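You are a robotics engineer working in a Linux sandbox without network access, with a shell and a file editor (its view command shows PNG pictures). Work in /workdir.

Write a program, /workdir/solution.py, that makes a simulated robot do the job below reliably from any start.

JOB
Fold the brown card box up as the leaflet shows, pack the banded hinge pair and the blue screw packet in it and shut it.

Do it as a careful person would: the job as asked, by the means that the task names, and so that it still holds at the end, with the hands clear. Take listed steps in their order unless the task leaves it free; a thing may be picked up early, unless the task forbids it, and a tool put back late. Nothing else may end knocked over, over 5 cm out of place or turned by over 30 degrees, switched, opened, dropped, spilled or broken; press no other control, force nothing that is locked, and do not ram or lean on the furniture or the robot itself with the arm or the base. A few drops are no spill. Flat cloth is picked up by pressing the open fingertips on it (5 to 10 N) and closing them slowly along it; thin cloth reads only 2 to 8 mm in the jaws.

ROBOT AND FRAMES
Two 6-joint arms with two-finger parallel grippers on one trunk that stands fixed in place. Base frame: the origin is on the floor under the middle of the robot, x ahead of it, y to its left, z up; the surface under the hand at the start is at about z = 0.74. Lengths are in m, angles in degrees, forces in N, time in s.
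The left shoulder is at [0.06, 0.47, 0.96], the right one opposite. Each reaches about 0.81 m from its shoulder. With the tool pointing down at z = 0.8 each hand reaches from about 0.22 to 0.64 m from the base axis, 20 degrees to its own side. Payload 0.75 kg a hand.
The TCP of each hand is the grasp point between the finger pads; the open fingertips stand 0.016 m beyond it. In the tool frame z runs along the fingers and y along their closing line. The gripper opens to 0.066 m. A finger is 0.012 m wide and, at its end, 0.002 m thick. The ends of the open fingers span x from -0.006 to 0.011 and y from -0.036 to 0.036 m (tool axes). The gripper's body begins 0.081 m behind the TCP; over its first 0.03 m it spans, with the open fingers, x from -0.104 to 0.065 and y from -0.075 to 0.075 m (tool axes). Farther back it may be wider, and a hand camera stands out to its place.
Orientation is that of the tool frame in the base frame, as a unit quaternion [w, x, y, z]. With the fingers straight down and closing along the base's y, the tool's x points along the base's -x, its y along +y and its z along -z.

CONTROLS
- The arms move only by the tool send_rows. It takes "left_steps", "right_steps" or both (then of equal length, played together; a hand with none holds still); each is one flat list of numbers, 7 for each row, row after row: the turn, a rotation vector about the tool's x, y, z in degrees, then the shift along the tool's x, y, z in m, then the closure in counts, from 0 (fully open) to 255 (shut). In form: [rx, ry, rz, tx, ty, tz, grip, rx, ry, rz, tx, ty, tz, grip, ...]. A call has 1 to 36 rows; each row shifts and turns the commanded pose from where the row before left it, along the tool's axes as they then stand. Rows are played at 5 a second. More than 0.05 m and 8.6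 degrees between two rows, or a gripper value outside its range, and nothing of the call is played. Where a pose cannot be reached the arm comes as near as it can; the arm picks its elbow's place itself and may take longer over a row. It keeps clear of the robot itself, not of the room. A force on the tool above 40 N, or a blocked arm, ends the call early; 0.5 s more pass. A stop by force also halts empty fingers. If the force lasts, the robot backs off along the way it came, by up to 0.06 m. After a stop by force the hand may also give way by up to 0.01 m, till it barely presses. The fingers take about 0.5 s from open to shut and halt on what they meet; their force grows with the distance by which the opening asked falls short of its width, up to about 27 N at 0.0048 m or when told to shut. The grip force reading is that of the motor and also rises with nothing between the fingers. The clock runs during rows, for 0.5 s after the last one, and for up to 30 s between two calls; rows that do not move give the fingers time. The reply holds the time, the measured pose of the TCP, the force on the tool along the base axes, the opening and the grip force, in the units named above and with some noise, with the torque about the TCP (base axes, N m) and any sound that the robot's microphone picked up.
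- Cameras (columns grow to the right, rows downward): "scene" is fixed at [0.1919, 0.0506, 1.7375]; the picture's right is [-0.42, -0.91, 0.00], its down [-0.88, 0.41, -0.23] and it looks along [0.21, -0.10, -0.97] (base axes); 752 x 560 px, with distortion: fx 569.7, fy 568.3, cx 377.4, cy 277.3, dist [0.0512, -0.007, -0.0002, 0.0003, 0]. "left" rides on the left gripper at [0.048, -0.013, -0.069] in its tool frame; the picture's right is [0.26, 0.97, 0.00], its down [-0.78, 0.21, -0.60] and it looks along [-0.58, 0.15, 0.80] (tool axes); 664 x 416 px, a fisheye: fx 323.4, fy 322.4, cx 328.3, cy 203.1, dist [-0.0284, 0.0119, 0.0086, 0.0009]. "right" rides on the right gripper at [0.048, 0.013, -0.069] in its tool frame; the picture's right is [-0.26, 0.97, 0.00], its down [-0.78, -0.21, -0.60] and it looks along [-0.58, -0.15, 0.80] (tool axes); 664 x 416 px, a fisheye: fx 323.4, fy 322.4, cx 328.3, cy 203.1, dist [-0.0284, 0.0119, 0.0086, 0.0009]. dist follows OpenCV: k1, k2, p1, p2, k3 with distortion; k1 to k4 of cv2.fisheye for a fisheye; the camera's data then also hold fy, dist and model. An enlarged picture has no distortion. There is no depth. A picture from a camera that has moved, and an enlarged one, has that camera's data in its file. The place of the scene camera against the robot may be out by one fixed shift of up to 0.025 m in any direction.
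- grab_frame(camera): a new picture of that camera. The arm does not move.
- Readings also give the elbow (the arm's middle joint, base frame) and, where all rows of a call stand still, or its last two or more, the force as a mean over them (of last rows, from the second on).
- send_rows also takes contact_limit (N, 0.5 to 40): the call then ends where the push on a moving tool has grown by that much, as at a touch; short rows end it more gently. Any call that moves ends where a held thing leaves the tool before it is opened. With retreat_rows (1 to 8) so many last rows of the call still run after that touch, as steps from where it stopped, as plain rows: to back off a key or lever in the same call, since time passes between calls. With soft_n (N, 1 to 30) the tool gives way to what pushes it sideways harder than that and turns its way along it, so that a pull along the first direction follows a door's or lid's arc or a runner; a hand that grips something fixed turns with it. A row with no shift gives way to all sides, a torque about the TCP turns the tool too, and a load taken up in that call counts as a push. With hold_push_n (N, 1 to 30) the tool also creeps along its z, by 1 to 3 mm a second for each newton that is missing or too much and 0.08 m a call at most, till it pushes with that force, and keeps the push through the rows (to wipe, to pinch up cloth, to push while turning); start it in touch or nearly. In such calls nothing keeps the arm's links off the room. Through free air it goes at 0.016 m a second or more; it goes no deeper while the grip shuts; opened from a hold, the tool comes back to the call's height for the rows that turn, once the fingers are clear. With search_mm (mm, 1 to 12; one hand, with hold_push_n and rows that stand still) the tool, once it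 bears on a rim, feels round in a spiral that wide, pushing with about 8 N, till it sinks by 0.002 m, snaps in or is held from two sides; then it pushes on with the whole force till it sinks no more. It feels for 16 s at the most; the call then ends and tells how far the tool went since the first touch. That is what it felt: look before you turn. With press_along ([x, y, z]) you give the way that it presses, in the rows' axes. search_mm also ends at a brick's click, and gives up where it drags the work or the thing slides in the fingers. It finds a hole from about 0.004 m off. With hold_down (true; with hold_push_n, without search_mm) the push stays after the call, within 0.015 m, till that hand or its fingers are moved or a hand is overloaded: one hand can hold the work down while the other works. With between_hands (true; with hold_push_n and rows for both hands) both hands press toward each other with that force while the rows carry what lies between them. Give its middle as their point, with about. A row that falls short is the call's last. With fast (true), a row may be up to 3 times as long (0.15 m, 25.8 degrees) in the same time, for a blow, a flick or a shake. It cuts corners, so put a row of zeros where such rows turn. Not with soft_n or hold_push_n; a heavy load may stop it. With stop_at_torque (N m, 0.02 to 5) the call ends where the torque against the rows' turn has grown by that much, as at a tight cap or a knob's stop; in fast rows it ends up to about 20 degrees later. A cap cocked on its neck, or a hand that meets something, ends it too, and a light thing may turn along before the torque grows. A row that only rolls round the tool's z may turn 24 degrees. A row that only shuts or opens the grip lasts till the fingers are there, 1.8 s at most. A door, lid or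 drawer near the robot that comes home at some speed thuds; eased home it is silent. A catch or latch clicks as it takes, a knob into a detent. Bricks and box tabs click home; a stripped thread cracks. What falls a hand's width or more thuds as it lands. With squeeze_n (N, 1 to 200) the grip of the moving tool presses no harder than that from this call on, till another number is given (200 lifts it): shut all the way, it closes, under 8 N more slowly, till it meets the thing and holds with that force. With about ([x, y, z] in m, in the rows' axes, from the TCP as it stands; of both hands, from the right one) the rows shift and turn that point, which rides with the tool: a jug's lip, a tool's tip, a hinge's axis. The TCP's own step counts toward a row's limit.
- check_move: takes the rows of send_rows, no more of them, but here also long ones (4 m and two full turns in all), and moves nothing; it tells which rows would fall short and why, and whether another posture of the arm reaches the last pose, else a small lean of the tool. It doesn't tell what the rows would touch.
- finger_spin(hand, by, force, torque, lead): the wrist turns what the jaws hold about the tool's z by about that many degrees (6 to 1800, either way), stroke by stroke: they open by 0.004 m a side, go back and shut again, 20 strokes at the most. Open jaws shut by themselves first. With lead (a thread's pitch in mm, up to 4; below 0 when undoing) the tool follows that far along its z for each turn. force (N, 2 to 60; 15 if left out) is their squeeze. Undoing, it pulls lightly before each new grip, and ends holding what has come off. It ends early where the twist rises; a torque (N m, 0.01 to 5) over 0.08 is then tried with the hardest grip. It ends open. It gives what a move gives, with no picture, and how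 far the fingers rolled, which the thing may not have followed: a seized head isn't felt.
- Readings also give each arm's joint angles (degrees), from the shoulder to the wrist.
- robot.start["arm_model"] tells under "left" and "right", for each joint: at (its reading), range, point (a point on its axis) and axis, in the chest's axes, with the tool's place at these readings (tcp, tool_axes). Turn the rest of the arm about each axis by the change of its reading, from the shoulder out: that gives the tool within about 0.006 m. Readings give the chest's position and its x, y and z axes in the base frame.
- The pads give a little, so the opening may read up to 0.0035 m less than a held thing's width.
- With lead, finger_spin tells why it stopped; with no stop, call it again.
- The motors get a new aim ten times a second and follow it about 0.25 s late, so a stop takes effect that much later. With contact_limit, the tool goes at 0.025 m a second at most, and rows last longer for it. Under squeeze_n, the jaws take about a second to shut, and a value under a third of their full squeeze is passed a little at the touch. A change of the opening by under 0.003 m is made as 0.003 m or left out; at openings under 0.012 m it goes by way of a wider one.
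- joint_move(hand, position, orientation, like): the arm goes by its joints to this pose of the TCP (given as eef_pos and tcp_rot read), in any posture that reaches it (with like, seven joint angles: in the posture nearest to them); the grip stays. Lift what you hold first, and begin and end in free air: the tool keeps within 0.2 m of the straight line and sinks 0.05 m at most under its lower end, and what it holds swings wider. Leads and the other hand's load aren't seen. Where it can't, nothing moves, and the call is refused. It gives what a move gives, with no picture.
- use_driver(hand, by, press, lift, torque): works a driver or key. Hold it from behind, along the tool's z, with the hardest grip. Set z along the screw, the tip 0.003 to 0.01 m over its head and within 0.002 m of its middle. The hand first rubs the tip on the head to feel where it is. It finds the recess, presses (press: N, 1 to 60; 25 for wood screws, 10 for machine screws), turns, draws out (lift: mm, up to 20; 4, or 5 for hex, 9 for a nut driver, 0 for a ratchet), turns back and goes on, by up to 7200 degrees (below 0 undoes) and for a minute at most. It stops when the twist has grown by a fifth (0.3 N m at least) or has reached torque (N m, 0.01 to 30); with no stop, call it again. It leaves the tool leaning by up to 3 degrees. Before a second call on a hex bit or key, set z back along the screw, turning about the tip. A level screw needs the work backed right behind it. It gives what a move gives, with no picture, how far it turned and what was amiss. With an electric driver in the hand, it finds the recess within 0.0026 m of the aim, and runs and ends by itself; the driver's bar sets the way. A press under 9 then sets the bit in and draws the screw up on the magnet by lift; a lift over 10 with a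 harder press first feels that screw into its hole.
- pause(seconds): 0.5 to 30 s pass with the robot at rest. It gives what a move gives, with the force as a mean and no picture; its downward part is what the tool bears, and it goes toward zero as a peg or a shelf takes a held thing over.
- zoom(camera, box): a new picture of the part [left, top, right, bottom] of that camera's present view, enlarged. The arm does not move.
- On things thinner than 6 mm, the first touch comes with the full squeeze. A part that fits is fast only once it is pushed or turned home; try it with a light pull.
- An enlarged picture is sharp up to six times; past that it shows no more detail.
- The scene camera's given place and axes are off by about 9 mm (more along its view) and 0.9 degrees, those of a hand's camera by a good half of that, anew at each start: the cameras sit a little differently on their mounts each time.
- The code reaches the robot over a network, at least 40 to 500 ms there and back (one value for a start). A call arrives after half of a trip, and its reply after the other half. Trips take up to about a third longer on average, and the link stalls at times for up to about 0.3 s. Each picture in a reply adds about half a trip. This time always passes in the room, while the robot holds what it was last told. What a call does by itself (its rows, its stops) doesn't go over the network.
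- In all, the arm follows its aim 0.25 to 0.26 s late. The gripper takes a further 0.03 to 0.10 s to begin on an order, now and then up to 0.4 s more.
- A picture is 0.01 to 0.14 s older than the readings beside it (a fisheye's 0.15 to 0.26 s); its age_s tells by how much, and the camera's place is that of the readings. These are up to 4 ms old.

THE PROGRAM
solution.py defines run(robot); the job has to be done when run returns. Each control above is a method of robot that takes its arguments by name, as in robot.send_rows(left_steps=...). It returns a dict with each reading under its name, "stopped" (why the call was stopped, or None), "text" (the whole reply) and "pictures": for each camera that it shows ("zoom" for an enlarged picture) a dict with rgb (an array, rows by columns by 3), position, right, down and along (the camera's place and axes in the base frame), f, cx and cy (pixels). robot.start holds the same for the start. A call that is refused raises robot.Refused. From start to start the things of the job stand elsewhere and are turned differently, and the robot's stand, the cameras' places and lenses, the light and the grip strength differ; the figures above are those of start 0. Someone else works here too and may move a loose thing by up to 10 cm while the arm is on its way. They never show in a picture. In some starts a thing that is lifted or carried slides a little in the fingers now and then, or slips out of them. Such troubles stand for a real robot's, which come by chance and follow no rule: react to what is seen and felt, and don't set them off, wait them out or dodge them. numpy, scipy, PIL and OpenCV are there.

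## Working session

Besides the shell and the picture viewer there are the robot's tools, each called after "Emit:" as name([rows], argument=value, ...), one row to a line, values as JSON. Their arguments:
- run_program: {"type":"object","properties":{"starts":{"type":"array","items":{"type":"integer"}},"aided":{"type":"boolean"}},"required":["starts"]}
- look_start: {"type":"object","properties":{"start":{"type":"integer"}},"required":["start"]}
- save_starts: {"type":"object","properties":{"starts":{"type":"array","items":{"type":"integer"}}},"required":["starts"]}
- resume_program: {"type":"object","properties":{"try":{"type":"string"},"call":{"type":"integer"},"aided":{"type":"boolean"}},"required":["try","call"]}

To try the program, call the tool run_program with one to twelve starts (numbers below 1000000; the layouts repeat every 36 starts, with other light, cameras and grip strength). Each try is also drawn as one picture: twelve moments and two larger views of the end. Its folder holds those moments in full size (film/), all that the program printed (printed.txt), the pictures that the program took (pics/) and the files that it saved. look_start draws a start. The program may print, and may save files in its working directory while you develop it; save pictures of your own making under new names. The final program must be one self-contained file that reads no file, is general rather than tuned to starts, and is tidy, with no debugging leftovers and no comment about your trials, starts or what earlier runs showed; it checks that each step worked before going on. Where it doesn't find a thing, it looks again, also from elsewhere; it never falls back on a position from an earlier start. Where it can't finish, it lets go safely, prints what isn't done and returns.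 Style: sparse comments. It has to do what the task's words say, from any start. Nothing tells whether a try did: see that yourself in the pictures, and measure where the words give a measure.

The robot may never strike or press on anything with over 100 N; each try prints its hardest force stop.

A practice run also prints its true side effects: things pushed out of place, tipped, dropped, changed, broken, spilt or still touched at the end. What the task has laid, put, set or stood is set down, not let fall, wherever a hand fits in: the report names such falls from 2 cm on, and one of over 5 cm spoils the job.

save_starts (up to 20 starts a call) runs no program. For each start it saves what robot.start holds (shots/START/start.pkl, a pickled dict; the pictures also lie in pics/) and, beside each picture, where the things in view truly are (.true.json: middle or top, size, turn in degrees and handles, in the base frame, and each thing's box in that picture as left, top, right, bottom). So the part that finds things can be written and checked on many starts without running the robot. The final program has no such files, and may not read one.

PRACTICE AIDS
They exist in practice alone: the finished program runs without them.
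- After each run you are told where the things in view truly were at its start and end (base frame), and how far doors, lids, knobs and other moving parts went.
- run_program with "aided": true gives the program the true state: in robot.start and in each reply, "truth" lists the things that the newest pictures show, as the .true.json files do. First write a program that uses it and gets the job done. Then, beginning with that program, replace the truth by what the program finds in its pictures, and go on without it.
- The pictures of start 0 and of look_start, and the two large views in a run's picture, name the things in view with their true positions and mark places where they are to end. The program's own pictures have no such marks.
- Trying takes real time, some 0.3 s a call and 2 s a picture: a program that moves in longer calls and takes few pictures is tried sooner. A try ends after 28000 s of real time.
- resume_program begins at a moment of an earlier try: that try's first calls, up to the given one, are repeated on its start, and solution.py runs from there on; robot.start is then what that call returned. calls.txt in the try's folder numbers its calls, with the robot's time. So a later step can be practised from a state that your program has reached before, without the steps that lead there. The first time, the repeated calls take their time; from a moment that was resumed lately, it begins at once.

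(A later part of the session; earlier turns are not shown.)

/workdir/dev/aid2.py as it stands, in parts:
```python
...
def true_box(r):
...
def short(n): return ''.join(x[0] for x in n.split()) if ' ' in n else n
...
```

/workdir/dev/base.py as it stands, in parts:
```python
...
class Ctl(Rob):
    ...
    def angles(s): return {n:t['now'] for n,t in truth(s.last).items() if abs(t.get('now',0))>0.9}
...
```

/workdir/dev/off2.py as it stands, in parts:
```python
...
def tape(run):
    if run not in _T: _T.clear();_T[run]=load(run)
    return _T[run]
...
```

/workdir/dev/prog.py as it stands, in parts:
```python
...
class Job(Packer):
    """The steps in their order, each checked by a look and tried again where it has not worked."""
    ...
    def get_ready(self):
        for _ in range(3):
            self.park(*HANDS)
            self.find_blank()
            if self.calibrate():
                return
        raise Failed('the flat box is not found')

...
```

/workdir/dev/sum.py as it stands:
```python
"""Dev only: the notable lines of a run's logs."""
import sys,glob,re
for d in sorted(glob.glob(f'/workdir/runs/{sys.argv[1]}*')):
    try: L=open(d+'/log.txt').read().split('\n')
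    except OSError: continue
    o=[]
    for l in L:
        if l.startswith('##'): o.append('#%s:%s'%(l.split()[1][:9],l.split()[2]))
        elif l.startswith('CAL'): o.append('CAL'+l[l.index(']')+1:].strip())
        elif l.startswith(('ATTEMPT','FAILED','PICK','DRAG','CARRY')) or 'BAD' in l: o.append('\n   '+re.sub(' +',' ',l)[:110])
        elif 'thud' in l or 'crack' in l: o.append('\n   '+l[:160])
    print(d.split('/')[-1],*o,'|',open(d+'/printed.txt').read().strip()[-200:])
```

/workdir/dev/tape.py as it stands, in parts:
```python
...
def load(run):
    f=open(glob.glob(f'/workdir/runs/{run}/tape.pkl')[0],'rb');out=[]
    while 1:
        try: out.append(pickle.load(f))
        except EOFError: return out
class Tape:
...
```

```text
truly, at the start (base frame, m): brown card box middle [0.457, 0.163, 0.741], turned -22.0 degrees; banded hinge pair middle [0.349, -0.047, 0.749], turned 18.0 degrees; brown card box inside top [0.458, 0.164, 0.743], turned -22.0 degrees; blue screw packet middle [0.628, -0.122, 0.751], turned 10.0 degrees; steel rod middle [0.437, -0.218, 0.809], turned -90.0 degrees; brown card box left side middle [0.354, 0.204, 0.741], turned to -0.0 degrees (shut 90.0, open 0.0); brass finial middle [0.374, -0.218, 0.769], turned -90.0 degrees; brown card box left front ear middle [0.318, 0.114, 0.741], turned to -0.0 degrees (shut 90.0, open 0.0); brown card box left back ear middle [0.39, 0.293, 0.741], turned to 0.0 degrees (shut 90.0, open 0.0); brown card box front wall middle [0.421, 0.073, 0.741], turned to -0.0 degrees (shut 90.0, open 0.0); brown card box back wall middle [0.493, 0.252, 0.741], turned to -0.0 degrees (shut 90.0, open 0.0); brown card box wall top middle [0.411, 0.046, 0.741], turned to -0.0 degrees (shut 90.0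, open 0.0); black coil spring middle [0.437, -0.278, 0.791], turned -90.0 degrees; lugged wing middle [0.505, -0.254, 0.805], turned 90.0 degrees; brown card box inner wall middle [0.4, 0.021, 0.741], turned to -0.0 degrees (shut 90.0, open 0.0); brass tension collar middle [0.374, -0.278, 0.755], turned -90.0 degrees
truly, at the end (base frame, m): brown card box middle [0.336, 0.108, 0.741], turned 0.0 degrees; brown card box inside top [0.336, 0.109, 0.743], turned 0.0 degrees; steel rod middle [0.437, -0.218, 0.809], turned -90.0 degrees; brass finial middle [0.374, -0.218, 0.769], turned -90.0 degrees; brown card box wall top middle [0.337, 0.039, 0.792], turned to 76.4 degrees (shut 90.0, open 0.0); brown card box left front ear middle [0.279, 0.039, 0.767], turned to 89.6 degrees (shut 90.0, open 0.0); brown card box front wall middle [0.337, 0.036, 0.767], turned to 89.6 degrees (shut 90.0, open 0.0); brown card box inner wall middle [0.337, 0.043, 0.768], turned to 102.7 degrees (shut 90.0, open 0.0); brass tension collar middle [0.374, -0.278, 0.755], turned -90.0 degrees; black coil spring middle [0.437, -0.278, 0.791], turned -90.0 degrees; brown card box lid flap middle [0.337, 0.047, 0.766], turned to 85.5 degrees (shut 90.0, open 0.0); parts board middle [0.439, -0.248, 0.765], turned -90.0 degrees; lugged wing middle [0.505, -0.254, 0.805], turned 90.0 degrees; brown card box lid middle [0.336, 0.115, 0.789], turned to 94.1 degrees (shut 90.0, open 0.0); brown card box left side middle [0.249, 0.107, 0.767], turned to 89.6 degrees (shut 90.0, open 0.0); brown card box left lid wing middle [0.256, 0.111, 0.77], turned to 95.0 degrees (shut 90.0, open 0.0)
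truly, parts that move: brown card box left side turns from 90 (shut) to 0 (open) degrees: -0 at the start, -0 to 150.4 on the way, 89.6 at the end; brown card box left front ear turns from 90 (shut) to 0 (open) degrees: -0 at the start, -45.2 to 151.4 on the way, 89.6 at the end; brown card box left back ear turns from 90 (shut) to 0 (open) degrees: 0 at the start, -45.2 to 147.3 on the way, 89.4 at the end; brown card box front wall turns from 90 (shut) to 0 (open) degrees: -0 at the start, -0.2 to 90.6 on the way, 89.6 at the end; brown card box back wall turns from 90 (shut) to 0 (open) degrees: -0 at the start, -0.9 to 90.6 on the way, 87.8 at the end; brown card box wall top turns from 90 (shut) to 0 (open) degrees: -0 at the start, -0 to 80.4 on the way, 76.4 at the end; brown card box inner wall turns from 90 (shut) to 0 (open) degrees: -0 at the start, -0 to 125.6 on the way, 102.7 at the end; brown card box left lid wing turns from 90 (shut) to 0 (open) degrees: 0 at the start, 0 to 163.2 on the way, 95 at the end
DONE shut t2211

start 69: the program did not end by itself; ended at 141 s after 46 calls; force stops 0; side effects: none; picture: runs/058_start69/film.png
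truly, at the start (base frame, m): brown card box middle [0.399, 0.129, 0.741], turned -17.0 degrees; banded hinge pair middle [0.374, -0.119, 0.749], turned 165.0 degrees; brown card box inside top [0.399, 0.131, 0.743], turned -17.0 degrees; blue screw packet middle [0.618, -0.204, 0.751], turned -18.0 degrees; black coil spring middle [0.437, -0.762, 0.791], turned -90.0 degrees; steel rod middle [0.437, -0.822, 0.809], turned -90.0 degrees; twin barrel middle [0.374, -0.57, 0.78], turned -90.0 degrees; lugged wing middle [0.505, -0.786, 0.805], turned -90.0 degrees; parts board middle [0.439, -0.792, 0.765], turned -90.0 degrees; brown card box left side middle [0.291, 0.161, 0.741], turned to -0.0 degrees (shut 90.0, open 0.0); brown card box left back ear middle [0.319, 0.253, 0.741], turned to 0.0 degrees (shut 90.0, open 0.0); brown card box left front ear middle [0.264, 0.068, 0.741], turned to -0.0 degrees (shut 90.0, open 0.0); brown card box back wall middle [0.426, 0.222, 0.741], turned to -0.0 degrees (shut 90.0, open 0.0); brown card box front wall middle [0.371, 0.037, 0.741], turned to -0.0 degrees (shut 90.0, open 0.0); brown card box wall top middle [0.363, 0.009, 0.741], turned to -0.0 degrees (shut 90.0, open 0.0); brown card box inner wall middle [0.355, -0.017, 0.741], turned to -0.0 degrees (shut 90.0, open 0.0)
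truly, at the end (base frame, m): brown card box middle [0.399, 0.129, 0.741], turned -17.0 degrees; banded hinge pair middle [0.374, -0.119, 0.749], turned 165.0 degrees; brown card box inside top [0.399, 0.131, 0.743], turned -17.0 degrees; blue screw packet middle [0.618, -0.204, 0.751], turned -18.0 degrees; steel rod middle [0.437, -0.318, 0.809], turned -90.0 degrees; brass finial middle [0.374, -0.318, 0.769], turned -90.0 degrees; black coil spring middle [0.437, -0.378, 0.791], turned -90.0 degrees; brass tension collar middle [0.374, -0.378, 0.755], turned -90.0 degrees; lugged wing middle [0.505, -0.354, 0.805], turned 90.0 degrees; brown card box left lid wing middle [0.356, 0.342, 0.741], turned to 0.0 degrees (shut 90.0, open 0.0); parts board middle [0.439, -0.348, 0.765], turned -90.0 degrees; brown card box lid flap middle [0.477, 0.393, 0.741], turned to 0.0 degrees (shut 90.0, open 0.0); brown card box left back ear middle [0.319, 0.253, 0.741], turned to 0.0 degrees (shut 90.0, open 0.0); brown card box lid middle [0.452, 0.31, 0.741], turned to -0.0 degrees (shut 90.0, open 0.0); twin barrel middle [0.374, -0.57, 0.78], turned -90.0 degrees; brown card box back wall middle [0.426, 0.222, 0.741], turned to -0.0 degrees (shut 90.0, open 0.0)
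truly, parts that move: brown card box left side turns from 90 (shut) to 0 (open) degrees: -0 at the start, -0 to -0 on the way, -0 at the end; brown card box left back ear turns from 90 (shut) to 0 (open) degrees: 0 at the start, 0 to 0 on the way, 0 at the end; brown card box left front ear turns from 90 (shut) to 0 (open) degrees: -0 at the start, -0 to -0 on the way, -0 at the end; brown card box back wall turns from 90 (shut) to 0 (open) degrees: -0 at the start, -0 to -0 on the way, -0 at the end; brown card box front wall turns from 90 (shut) to 0 (open) degrees: -0 at the start, -0 to -0 on the way, -0 at the end; brown card box wall top turns from 90 (shut) to 0 (open) degrees: -0 at the start, -0 to -0 on the way, -0 at the end; brown card box inner wall turns from 90 (shut) to 0 (open) degrees: -0 at the start, -0 to -0 on the way, -0 at the end; brown card box left lid wing turns from 90 (shut) to 0 (open) degrees: 0 at the start, 0 to 0 on the way, 0 at the end

start 71: the program ran to its end; ended at 1986 s after 719 calls; force stops 0; side effects: none; picture: runs/058_start71/film.png
truly, at the start (base frame, m): brown card box middle [0.513, 0.232, 0.741], turned 20.0 degrees; banded hinge pair middle [0.328, -0.039, 0.749], turned 76.0 degrees; brown card box inside top [0.512, 0.234, 0.743], turned 20.0 degrees; blue screw packet middle [0.548, -0.045, 0.751], turned 100.0 degrees; steel rod middle [0.437, -0.722, 0.809], turned -90.0 degrees; black coil spring middle [0.437, -0.662, 0.791], turned -90.0 degrees; lugged wing middle [0.505, -0.686, 0.805], turned -90.0 degrees; parts board middle [0.439, -0.692, 0.765], turned -90.0 degrees; twin barrel middle [0.374, -0.47, 0.78], turned -90.0 degrees; brown card box left back ear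 middle [0.375, 0.283, 0.741], turned to 0.0 degrees (shut 90.0, open 0.0); brown card box left lid wing middle [0.352, 0.376, 0.741], turned to 0.0 degrees (shut 90.0, open 0.0); brown card box left side middle [0.408, 0.193, 0.741], turned to -0.0 degrees (shut 90.0, open 0.0); brown card box back wall middle [0.479, 0.323, 0.741], turned to -0.0 degrees (shut 90.0, open 0.0); brown card box lid middle [0.447, 0.408, 0.741], turned to -0.0 degrees (shut 90.0, open 0.0); brown card box lid flap middle [0.417, 0.49, 0.741], turned to 0.0 degrees (shut 90.0, open 0.0); brown card box left front ear middle [0.443, 0.102, 0.741], turned to -0.0 degrees (shut 90.0, open 0.0)
truly, at the end (base frame, m): brown card box middle [0.345, 0.09, 0.741], turned 0.0 degrees; steel rod middle [0.437, -0.218, 0.809], turned -90.0 degrees; brass finial middle [0.374, -0.218, 0.769], turned -90.0 degrees; brown card box wall top middle [0.345, 0.022, 0.792], turned to 78.7 degrees (shut 90.0, open 0.0); brown card box left front ear middle [0.287, 0.022, 0.767], turned to 89.6 degrees (shut 90.0, open 0.0); brown card box front wall middle [0.345, 0.019, 0.767], turned to 89.6 degrees (shut 90.0, open 0.0); brown card box inner wall middle [0.345, 0.026, 0.768], turned to 100.3 degrees (shut 90.0, open 0.0); brown card box lid flap middle [0.345, 0.03, 0.766], turned to 85.4 degrees (shut 90.0, open 0.0); black coil spring middle [0.437, -0.278, 0.791], turned -90.0 degrees; brass tension collar middle [0.374, -0.278, 0.755], turned -90.0 degrees; parts board middle [0.439, -0.248, 0.765], turned -90.0 degrees; brown card box lid middle [0.345, 0.097, 0.789], turned to 94.4 degrees (shut 90.0, open 0.0); lugged wing middle [0.505, -0.254, 0.805], turned 90.0 degrees; brown card box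 left side middle [0.259, 0.091, 0.767], turned to 89.6 degrees (shut 90.0, open 0.0); brown card box left lid wing middle [0.266, 0.096, 0.77], turned to 97.4 degrees (shut 90.0, open 0.0); brown card box back wall middle [0.346, 0.163, 0.767], turned to 87.6 degrees (shut 90.0, open 0.0)
truly, parts that move: brown card box left back ear turns from 90 (shut) to 0 (open) degrees: 0 at the start, -41.5 to 149.4 on the way, 89.4 at the end; brown card box left lid wing turns from 90 (shut) to 0 (open) degrees: 0 at the start, 0 to 162.6 on the way, 97.4 at the end; brown card box left side turns from 90 (shut) to 0 (open) degrees: -0 at the start, -0 to 149.9 on the way, 89.6 at the end; brown card box back wall turns from 90 (shut) to 0 (open) degrees: -0 at the start, -1.2 to 90.6 on the way, 87.6 at the end; brown card box lid turns from 90 (shut) to 0 (open) degrees: -0 at the start, -0.5 to 94.4 on the way, 94.4 at the end; brown card box lid flap turns from 90 (shut) to 0 (open) degrees: 0 at the start, 0 to 124.1 on the way, 85.4 at the end; brown card box left front ear turns from 90 (shut) to 0 (open) degrees: -0 at the start, -41.5 to 148.7 on the way, 89.6 at the end; brown card box right lid wing turns from 90 (shut) to 0 (open) degrees: 0 at the start, 0 to 166.3 on the way, 99.7 at the end
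DONE shut t1984
```

```bash
cd /workdir; python dev/sum.py 058 | cut -c1-200; cat runs/058_start69/printed.txt; tail -5 runs/058_start69/log.txt | cut -c1-200; tail -3 runs/058_start69/calls.txt | cut -c1-200
```

```text
058_start37 #get_ready:0 CAL[-2.  -1.   0.2] #clear_way:44 #raise_sid:54 #fold_ears:219 #fold_fron:289 #crease_li:389 
   LOOK 503 t1442 [-0.3 0.9 -0.6] nw98+12 BAD agree 0.89 #raise_lid:605 #pack:641 
   CARRY (0, 0, 0) to [330.9 34.6 -2. ] clear -28 from 35 
   ATTEMPT a finger has landed on something 
   CARRY (0, 0, 0) to [331. 34.7 -2. ] clear -28 from 35 
   PICK moved [0. 1.5] off [4. 1.9] w43 
   CARRY (0, -12, 0) to [ 564 -200 56] clear 34 from 34 
   PICK moved [0. 3.] off [4.8 2.6] w40 
   CARRY (0, 0, 0) to [331.8 82.3 -1.9] clear -28 from 35 
   PICK moved [-1.5 0. ] off [2.4 0.9] w40 #shut:722 | DONE shut t2062
058_start38 #get_ready:0 CAL[-0.8  1.5  0. ] #clear_way:46 #raise_sid:56 #fold_ears:198 #fold_fron:264 #crease_li:349 
   LOOK 400 t1209 [0.1 0.3 0.4] flap64+9 BAD agree 0.96 #raise_lid:525 #pack:551 
   CARRY (0, 0, 0) to [335.6 29. -4.2] clear -28 from 35 
   PICK moved [-1.5 0. ] off [ 1.5 -0.8] w43 
   CARRY (0, 0, 0) to [339.3 83. -3.9] clear -28 from 35 
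   PICK moved [-1.5 1.5] off [ 1.9 -0.9] w40 #shut:599 | DONE shut t1809
058_start41 #get_ready:0 CAL[   5.    -2.8 -360.2] #clear_way:44 #raise_sid:54 #fold_ears:268 #fold_fron:335 #crease_li:433 #raise_lid:608 #pack:634 
   CARRY (180, 0, 0) to [334.8 31.1 -4.3] clear -28 from 35 
   PICK moved [ 0. -1.5] off [ 0.6 -0.2] w43 
   CARRY (0, 18, 0) to [ 556 -184 168] clear 32 from 32 
   PICK moved [0. 0.] off [3.1 1.9] w40 
   CARRY (180, 0, 0) to [338.5 81.1 -4.5] clear -28 from 35 
   PICK moved [ 0. -1.5] off [0.9 0.4] w40 #shut:700 | DONE shut t2117
058_start43 #get_ready:0 CAL[ 3.5 -3.7 -1. ] #clear_way:43 
   CARRY (0, 0, 0) to [348 -88 3] clear 35 from 35 
   PICK moved [0. 0.] off [-2. 1.9] w43 #raise_sid:69 #fold_ears:200 #fold_fron:267 #crease_li:351 #raise_lid:514 #pack:540 
   CARRY (0, 0, 0) to [330.7 33.2 -2.1] clear -28 from 25 
   PICK moved [ 0. -1.5] off [-3.5 1.3] w43 
   CARRY (180, -24, 0) to [ 500 -104 10] clear 16 from 28 
   ATTEMPT the screw packet is not in the grip 
   CARRY (0, -36, 12) to [492 -96 -5] clear 19 from 19 
   PICK moved [0. 0.] off [ 0.6 -5.5] w43 
   CARRY (180, 0, 0) to [333.4 83.5 -2.9] clear -28 from 34 
   PICK moved [0. 0.] off [2.9 1. ] w40 #shut:632 
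   ATTEMPT stopped in row 2 (left hand): the force on the tool passed its limit at 44 N (the readings are from af 
   LOOK 655 t2126 [ 0.3 3.3 -0.3] bw65+4 lid46-32 BAD agree 0.74 | DONE shut t2211
058_start45 #get_ready:0 CAL[-5.1 -2.6 -0.4] #clear_way:46 #raise_sid:56 #fold_ears:195 #fold_fron:261 #crease_li:385 
   LOOK 498 t1387 [0.5 1.8 0.4] nw99+8 BAD agree 0.86 #raise_lid:560 #pack:586 
   CARRY (180, 0, 0) to [335.1 31.2 -1. ] clear -28 from 16 
   PICK moved [ 0. -1.5] off [-1. -3.9] w43 
   DRAG to [ 524 -136 146] tool z [ 0.4 0.3 -0.8] clear 37 18 right 
   CARRY (180, 0, 0) to [335.2 82.2 -0.9] clear -28 from 22 
   PICK moved [ 0. -1.5] off [-0.5 -3.3] w40 #shut:648 | DONE shut t1844
058_start47 #get_ready:0 CAL[2.5 3.1 0.3] #clear_way:45 
   CARRY (0, 0, 0) to [ 372 -296 106] clear 17 from 35 
   PICK moved [-1.5 1.5] off [ 1. -3.4] w43 #raise_sid:71 #fold_ears:199 #fold_fron:267 #crease_li:369 #raise_lid:544 
   567 look/st |l e[-1,-7,1] F[3,0,0] w66/0 |r e[1,-2,1] F[2,3,1] w66/0 @453,111,45.0 !heard: thud 
   FAILED raise_lid the box is not found again | FAILED raise_lid the box is not found again
058_start48 #get_ready:0 CAL[-3.9 -3.6 -0.7] #clear_way:47 #raise_sid:57 #fold_ears:224 #fold_fron:290 #crease_li:373 #raise_lid:548 #pack:574 
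   CARRY (180, 0, 0) to [336.3 29.5 2.1] clear -28 from 25 
   PICK moved [ 1.5 -1.5] off [-1. -1.5] w43 
   DRAG to [484 -88 86] tool z [ 0.3 -0.7 -0.7] clear 20 12 left 
   CARRY (0, -12, 0) to [484 -88 76] clear 34 from 34 
   PICK moved [0. 1.5] off [2.8 1.8] w40 
   CARRY (0, 0, 0) to [334.8 80.8 1.6] clear -28 from 35 
   PICK moved [1.5 1.5] off [ 3.1 -1.8] w40 #shut:656 | DONE shut t2220
058_start49 #get_ready:0 CAL[ 2.7 -3.9 -0.2] #clear_way:43 
   CARRY (180, 0, 0) to [324 -88 169] clear 29 from 29 
   PICK moved [ 0. -3.] off [ 0.8 -1.2] w40 #raise_sid:69 #fold_ears:210 #fold_fron:280 #crease_li:365 #raise_lid:540 #pack:566 
   CARRY (0, 6, 0) to [ 516 -128 168] clear 35 from 35 
   PICK moved [-1.5 0. ] off [2.4 1.6] w43 
   CARRY (180, 0, 0) to [334.1 28.8 -0.4] clear -28 from 35 
   ATTEMPT the hinge pair is not in the grip 
   CARRY (0, 18, 12) to [ 484 -168 153] clear 36 from 15 
   PICK moved [-3. -1.5] off [4.1 0.9] w44 
   CARRY (180, 0, 0) to [334.1 29.1 -0.3] clear -28 from 15 
   PICK moved [-1.5 -1.5] off [ 1.5 -0.3] w43 
   CARRY (180, 0, 0) to [333.6 80.8 -0. ] clear -28 from 24 
   PICK moved [-1.5 -1.5] off [2.7 2.7] w40 #shut:666 | DONE shut t2032
058_start51 #get_ready:0 CAL[0.9 2.9 0.8] #clear_way:47 
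   CARRY (0, 0, 0) to [268 -96 9] clear 16 from 35 
   ATTEMPT the hinge pair is not in the grip 
   CARRY (0, -30, -4) to [276 -88 -3] clear 26 from 26 
   PICK moved [1.5 1.5] off [8.6 0.5] w41 
   ATTEMPT a hand fell short 
   CARRY (0, 0, -4) to [276 -96 12] clear 8 from 6 
   PICK moved [1.5 0. ] off [4.2 0.2] w44 
   CARRY (0, -30, 0) to [ 548 -240 117] clear 7 from 24 
   PICK moved [1.5 1.5] off [7.5 0.8] w41 #raise_sid:121 #fold_ears:292 #fold_fron:372 #crease_li:457 #raise_lid:636 #pack:662 
   CARRY (0, 0, 0) to [343.1 29.6 6.8] clear -28 from 4 
   PICK moved [0. 0.] off [ 3.9 -1.4] w43 
   CARRY (0, 0, 0) to [336.1 79.9 7.2] clear -28 from 6 
   PICK moved [-4.5 1.5] off [ 2.3 -4.6] w41 #shut:710 | DONE shut t2007
058_start67 #get_ready:0 CAL[-1.9  0.5  0.9] #clear_way:46 
   CARRY (0, -6, 0) to [ 508 -120 69] clear 25 from 34 
   PICK moved [ 1.5 -1.5] off [5.9 1.3] w43 
   DRAG to [356 -56 98] tool z [ 0. 0. -1.] clear 27 29 right 
   DRAG to [332 -56 102] tool z [ 0. 0. -1.] clear 29 27 right 
   DRAG to [324 -32 104] tool z [ 0. 0. -1.] clear 29 40 right 
   DRAG to [340 -16 106] tool z [ 0. 0. -1.] clear 40 40 right 
   DRAG to [316 -16 106] tool z [ 0. 0. -1.] clear 40 40 right 
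   DRAG to [316 8 108] tool z [ 0. 0. -1.] clear 40 40 right 
   DRAG to [292 8 108] tool z [ 0. 0. -1.] clear 40 40 right 
   FAILED clear_way there is no room for folding | FAILED clear_way there is no room for folding
058_start69 #get_ready:0 | 
058_start71 #get_ready:0 CAL[-5.9  2.4  0.4] #clear_way:44 
   CARRY (0, 0, 0) to [ 324 -112 91] clear 31 from 35 
   PICK moved [-1.5 0. ] off [ 0.3 -0.8] w43 
   CARRY (0, -18, -12) to [ 476 -104 55] clear 19 from 37 
   PICK moved [0. 3.] off [2.8 1.1] w43 #raise_sid:86 #fold_ears:252 #fold_fron:322 #crease_li:407 #raise_lid:581 
   LOOK 607 t1704 [ 0.1 11.1 -0.6] bw33+0 BAD agree 0.58 #pack:607 
   CARRY (0, 0, 0) to [335.1 30.7 -0.6] clear -28 from 29 
   PICK moved [-1.5 1.5] off [1.1 0.1] w43 
   LOOK 629 t1750 [ 0.1 15.8 -0.4] BAD agree 0.56 
   CARRY (0, 0, 0) to [335.5 84.2 -0.2] clear -28 from 30 
   ATTEMPT a finger has landed on something 
   LOOK 648 t1791 [-0.1 15.4 -0.3] BAD agree 0.59 
   CARRY (0, -6, 0) to [452 -64 54] clear 32 from 24 
   PICK moved [1.5 0. ] off [0.7 0. ] w40 
   CARRY (0, 0, 0) to [334. 86.2 0. ] clear -28 from 20 
   PICK moved [ 0. -1.5] off [1.3 1.8] w40 
   LOOK 686 t1874 [ 0. 15.3 -0.9] BAD agree 0.58 #shut:688 
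   ATTEMPT the right hand has landed on something | DONE shut t1984
38 calibrate/st |r e[-1,0,-2] F[0,1,1] w66/0 @399,129,-16.6
40 calibrate/st |r e[-2,2,1] F[1,4,-2] w66/0 @399,129,-16.6
42 calibrate/st |r e[2,-2,1] F[0,-4,1] w66/0 @399,129,-16.6
44 calibrate/st |r e[0,1,-1] F[-4,-5,0] w66/0 @399,129,-16.6
46 calibrate/sw |r e[1,1,0] F[3,2,1] w66/0 @399,129,-17.0
44 135.4 s send_rows
45 135.6 s grab_frame
46 140.9 s send_rows
```

```bash
cd /workdir/dev; cat > t36.py <<'E'
import sys,time;sys.path.insert(0,'/workdir/dev')
from aid2 import *
from tape import Tape,load
import faulthandler,resource;faulthandler.dump_traceback_later(150,exit=True)
t=Tape(None,load(sys.argv[1]));j=Job(t);t0=time.time()
try: j.get_ready()
finally: print(time.time()-t0,getattr(j,'fits',None),j.box,resource.getrusage(0).ru_maxrss/1e3)
E
python t36.py 058_start69 2>&1 | tail -12; free -m; awk '/## raise_lid/,/## pack/' ../runs/058_start47/log.txt | cut -c1-200 | head -34
```

```text
5.688530206680298 [np.float64(0.9896551724137931), np.float64(0.9702970297029703), np.float64(0.9716312056737588), np.float64(0.9779005524861878), np.float64(0.9766081871345029), np.float64(0.9955357142857143), np.float64(0.9918032786885246), np.float64(0.984251968503937), np.float64(0.9877300613496932), np.float64(0.9854545454545455), np.float64(0.9545454545454546), np.float64(1.0), np.float64(0.9148936170212766), np.float64(0.9762845849802372), np.float64(1.0), np.float64(0.8947368421052632), np.float64(0.9959514170040485), np.float64(0.9880952380952381), np.float64(0.8961038961038961)] Box(x=np.float64(394.64691248339597), y=np.float64(129.22979443203218), yaw=np.float64(-16.497372704843578), angles={}) 467.244
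               total        used        free      shared  buff/cache   available
Mem:            3984         457        3102          13         660        3527
Swap:              0           0           0
## raise_lid 544 t1557
545 hold/sw |l e[0,1,0] F[-3,5,0] w66/0 |r e[-2,0,-1] F[2,1,0] w66/0 @370,52,-4.0
546 hold/mo |l e[-2,0,-2] F[1,-1,1] w66/0 @370,52,-4.0
547 hold/mo |l e[0,-1,4] F[1,-2,19] w66/1 @371,50,-4.0
548 tow/to |l e[7,1,4] F[8,-2,15] w65/0 @345,52,-5.3
549 tow/to |l e[9,2,4] F[8,-2,18] w65/0 @338,52,-5.5
550 slide/mo |l e[0,-2,0] F[-1,1,-2] w66/0 @335,51,-5.6
551 look/st |l e[-2,-1,0] F[3,-1,0] w66/0 |r e[-1,0,1] F[-2,-2,0] w66/0 @335,51,-6.0
LOOK 554 t1578 [ 0.1 -0.5  0.3]  agree 0.81
555 hold/sw |r e[0,2,0] F[-2,-4,1] w0/26 |l e[0,0,2] F[2,0,0] w66/0 @335,51,-5.6
556 hold/mo |r e[-2,-4,-4] F[-1,-3,2] w0/25 @335,51,-5.6
557 hold/mo |r e[-3,0,-2] F[1,10,15] w0/26 @329,49,-5.5
558 lift_lid/sw |l e[-1,-1,3] F[-4,1,1] w36/0 @329,49,-5.3
559 lift_lid/mo |l e[7,10,-2] F[-1,10,4] w35/0 flap90 @330,49,-5.1
560 lift_lid/mo |l e[-1,-8,3] F[4,3,-1] w0/21 @327,47,-5.1
561 lift_lid/mo |l e[-5,-7,4] F[-4,9,0] w0/21 bw53 nw105 lid20 flap96 @314,41,-17.2
563 lift_lid/mo |l e[-5,-10,3] F[5,-4,0] w0/22 bw19 lid5 @300,38,-15.9
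564 lift_lid/mo |l e[-4,-11,2] F[4,-4,1] w24/0 @299,38,-15.8
565 lift_lid/mo |l e[-4,-9,1] F[0,-1,-3] w24/0 @299,38,-15.4
566 <lambda>/mo |r e[-1,2,4] F[0,0,-2] w0/26 nbe83 nw98 @284,22,-4.9
567 look/st |l e[-1,-7,1] F[3,0,0] w66/0 |r e[1,-2,1] F[2,3,1] w66/0 @453,111,45.0 !heard: thud
571 look/st |l e[0,0,0] F[3,0,0] w66/0 |r e[0,1,0] F[-2,-2,-1] w66/0 @453,111,45.0
575 look/st |l e[0,0,0] F[1,0,1] w66/0 |r e[0,1,0] F[0,1,-2] w66/0 @453,111,45.0
579 look/st |l e[1,-1,0] F[-3,0,-1] w66/0 |r e[-1,1,0] F[2,2,0] w66/0 @453,111,45.0
FAILED raise_lid the box is not found again
```

```bash
cd /workdir; awk '/## crease_lid/,/## raise_lid/' runs/058_start47/log.txt | grep -E "LOOK|flap" | cut -c1-130 | head -32; grep -h -E "lift_lid/mo" runs/058_*/log.txt | awk 'NR%5==1' | cut -c1-120; for r in runs/058_*; do stat -c '%n %y' $r/state_clear_way.pkl $r/log.txt 2>/dev/null| awk '{printf "%s ",substr($3,1,8)}'; echo $r; done
```

```text
LOOK 379 t1119 [ 0.9  0.3 -0.5]  agree 0.88
386 lift_edge/mo |l e[-1,0,1] F[-6,9,25] w42/7 flap49 @393,48,-4.3
388 let_go/mo |l e[1,-1,2] F[4,-3,12] w64/0 flap23 @394,45,-4.6
LOOK 394 t1155 [0.2 0.  0.3]  agree 0.83
399 stroke/mo |l e[1,-3,1] F[1,0,17] w42/0 flap98 @395,43,-4.6
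401 let_go/mo |l e[1,-2,2] F[3,-4,11] w65/0 flap52 @395,43,-4.6
LOOK 407 t1199 [0.4 0.5 0.3] flap52-0  agree 0.86
412 stroke/mo |l e[0,0,2] F[2,-1,20] w23/0 flap126 @395,43,-4.5
414 let_go/mo |l e[0,-2,3] F[4,-5,13] w65/0 flap70 @395,41,-4.4
LOOK 420 t1235 [ 0.8  0.4 -0.5] flap69+1  agree 0.86
LOOK 430 t1256 [ 0.9  0.1 -0.5]  agree 0.86
LOOK 444 t1285 [ 0.7  0.6 -0.3]  agree 0.86
LOOK 457 t1319 [0.2 0.3 0.3] nw49+2  agree 0.88
LOOK 470 t1348 [ 0.7  0.4 -0.2] nw65+2  agree 0.87
LOOK 481 t1391 [-0.   0.1  0.2] nw98+8  agree 0.88
LOOK 491 t1412 [ 0.7  0.6 -0.4]  agree 0.86
LOOK 506 t1444 [-0.6 -0.2 -0.2]  agree 0.84
LOOK 520 t1484 [ 0.2  0.1 -0. ] fw42+2  agree 0.82
LOOK 533 t1513 [ 0.4 -0.3 -0.6] fw64+2  agree 0.82
LOOK 544 t1557 [ 0.  -0.4 -0.3] fw99+1  agree 0.82
630 lift_lid/mo |l e[-1,0,-1] F[-3,1,2] w36/0 @335,56,-2.9
636 lift_lid/mo |l e[0,2,2] F[-1,0,-3] w24/0 @334,56,-2.4
545 lift_lid/mo |l e[1,-1,0] F[4,-4,0] w24/0 bw35 @337,47,-4.3
627 lift_lid/mo |l e[1,-2,-1] F[6,-5,-1] w2/14 flap58 bw43 lid2 @332,56,-4.4
531 lift_lid/mo |l e[2,3,0] F[-5,8,-1] w2/11 bw71 nw125 lid13 flap32 @329,56,-1.0
576 lift_lid/mo |l e[2,-1,-1] F[0,0,1] w12/0 @340,54,-1.3
559 lift_lid/mo |l e[7,10,-2] F[-1,10,4] w35/0 flap90 @330,49,-5.1
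565 lift_lid/mo |l e[-4,-9,1] F[0,-1,-3] w24/0 @299,38,-15.4
568 lift_lid/mo |l e[0,-2,1] F[3,-2,0] w24/0 bw36 @339,53,2.4
559 lift_lid/mo |l e[1,0,-1] F[5,-6,-2] w2/13 bw42 flap58 lid2 @331,53,-0.4
653 lift_lid/mo |l e[-1,0,-1] F[-6,9,-3] w2/12 bw72 lid12 nw125 flap44 @337,48,6.1
597 lift_lid/mo |l e[0,-2,0] F[2,-2,-1] w2/28 @341,49,-1.1
04:20:53 04:51:49 runs/058_start37
04:20:36 04:47:05 runs/058_start38
04:17:23 04:52:43 runs/058_start41
04:17:36 04:53:08 runs/058_start43
04:17:11 04:48:36 runs/058_start45
04:21:05 04:44:01 runs/058_start47
04:21:26 04:52:36 runs/058_start48
04:17:15 04:50:32 runs/058_start49
04:20:35 04:51:12 runs/058_start51
04:20:36 04:29:12 runs/058_start67
04:17:56 runs/058_start69
04:20:47 04:50:08 runs/058_start71
```

```bash
cd /workdir/dev; python - <<'E'
from off2 import *
T=tape('058_start47')
for i in (557,558,559,560,561):
    r=T[i][2];print(i,r['t'],r['left_eef_pos'],r['left_joint angles'],r['left_wrist_force'],r['left_moment'],r['right_eef_pos'],{short(k):round(v) for k,v in true_box(r).angles.items()} if true_box(r) else '')
T=tape('058_start49')
for i in (555,556,557):
    r=T[i][2];print(i,r['t'],r['left_eef_pos'],r['left_joint angles'],r['left_wrist_force'],r['left_moment'],r['right_eef_pos'])
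E
grep -A12 "## raise_lid" ../runs/057_start11/log.txt | head -3;  awk '/## raise_lid/,/## pack/' ../runs/057_start11/log.txt | grep -E "lift_lid|thud" | cut -c1-150 | head; grep lift_lid ../runs/058_start49/log.txt | head -3
```

```text
557 1590.5 [0.2997, 0.4433, 1.0008] [-7.0, -27.8, 0.0, 129.8, 17.2, 70.3, -63.1] [1.8, 0.8, 0.4] [-0.01, 0.07, -0.04] [0.2959, 0.0852, 0.7561] {'nbe': 86, 'ns': 89, 'bw': 0, 'fbe': 92, 'nfe': 90, 'iw': 100, 'fw': 90, 'wt': 79, 'fs': 89, 'ffe': 90, 'lid': 0, 'nw': 98}
558 1593.9 [0.4066, 0.3442, 0.8491] [5.6, 15.5, 0.0, 118.1, 35.8, 51.7, -23.5] [-3.6, 0.8, 1.4] [-0.01, 0.11, -0.05] [0.2953, 0.0849, 0.756] {'nbe': 86, 'ns': 89, 'bw': 0, 'flap': 69, 'fbe': 92, 'nfe': 90, 'iw': 100, 'fw': 99, 'wt': 79, 'fs': 89, 'ffe': 90}
559 1596.3 [0.4121, 0.3252, 0.7715] [9.3, 27.1, 0.0, 118.8, 43.7, 38.6, -30.1] [-0.6, 9.8, 3.8] [-0.03, 0.1, -0.11] [0.295, 0.0845, 0.7571] {'nbe': 86, 'ns': 89, 'flap': 90, 'bw': 0, 'fw': 90, 'fbe': 92, 'lid': 0, 'nfe': 90, 'iw': 100, 'wt': 79, 'fs': 89}
560 1598.6 [0.4038, 0.3065, 0.7763] [11.9, 26.5, 0.0, 119.0, 44.7, 39.5, -29.2] [4.0, 2.9, -1.1] [-0.03, -0.1, -0.02] [0.2937, 0.0833, 0.7553] {'nbe': 86, 'flap': 88, 'ns': 89, 'bw': 0, 'fw': 90, 'lid': 0, 'fbe': 92, 'nfe': 90, 'iw': 100, 'wt': 79, 'fs': 89}
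561 1605.0 [0.373, 0.123, 0.9467] [55.6, 46.3, 0.0, 46.2, -20.3, 115.9, 42.5] [-3.7, 8.6, -0.4] [-0.07, -0.06, -0.02] [0.2885, 0.0838, 0.7553] {'nbe': 87, 'ns': 89, 'bw': 53, 'flap': 96, 'fw': 90, 'fbe': 92, 'nfe': 90, 'iw': 100, 'lid': 20, 'wt': 79, 'nw': 105}
555 1657.2 [0.371, 0.3232, 0.7732] [11.1, 22.6, 0.0, 127.6, 47.1, 34.9, -24.4] [-3.9, 1.5, 2.0] [-0.06, 0.08, -0.07] [0.2859, 0.0879, 0.7628]
556 1659.6 [0.3737, 0.3229, 0.7742] [10.8, 22.8, 0.0, 127.1, 47.7, 35.5, -25.4] [-5.0, 0.8, 1.2] [0.01, 0.03, -0.06] [0.2858, 0.0877, 0.7628]
557 1666.2 [0.3719, 0.1417, 0.9483] [54.3, 44.6, 0.0, 50.1, -20.2, 116.8, 53.4] [-7.4, 8.6, -3.0] [-0.07, 0.0, -0.1] [0.2856, 0.0872, 0.7626]
## raise_lid 547 t1462
548 hold/sw |l e[2,0,-1] F[-4,4,-1] w66/0 |r e[-1,1,0] F[3,2,1] w66/0 @374,54,6.2
549 hold/mo |l e[-2,-1,1] F[1,-1,2] w66/0 @374,54,6.2
561 lift_lid/sw |l e[-1,-3,-2] F[-1,0,1] w36/0 @304,45,7.6
562 lift_lid/mo |l e[0,0,1] F[-2,1,2] w36/0 @304,45,8.2
563 lift_lid/mo |l e[1,1,-1] F[0,0,1] w0/2 @304,44,8.2
564 lift_lid/mo |l e[1,1,0] F[-6,7,-1] w0/1 @304,44,8.2
566 lift_lid/mo |l e[0,0,2] F[4,-3,-1] w0/1 @303,44,8.5
567 lift_lid/mo |l e[1,0,1] F[3,-4,0] w24/0 @303,44,8.5
568 lift_lid/mo |l e[0,0,-1] F[1,0,-2] w24/0 @303,43,8.7
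570 look/st |l e[1,1,0] F[4,1,1] w66/0 |r e[1,-1,1] F[3,2,0] w66/0 @282,-200,-9.0 !heard: thud
554 lift_lid/sw |l e[2,-1,0] F[-4,1,1] w36/0 @331,55,-0.6
555 lift_lid/mo |l e[-2,0,0] F[-4,2,2] w36/0 @331,55,-0.4
556 lift_lid/mo |l e[1,0,1] F[-5,1,1] w2/9 @331,55,-0.4
```

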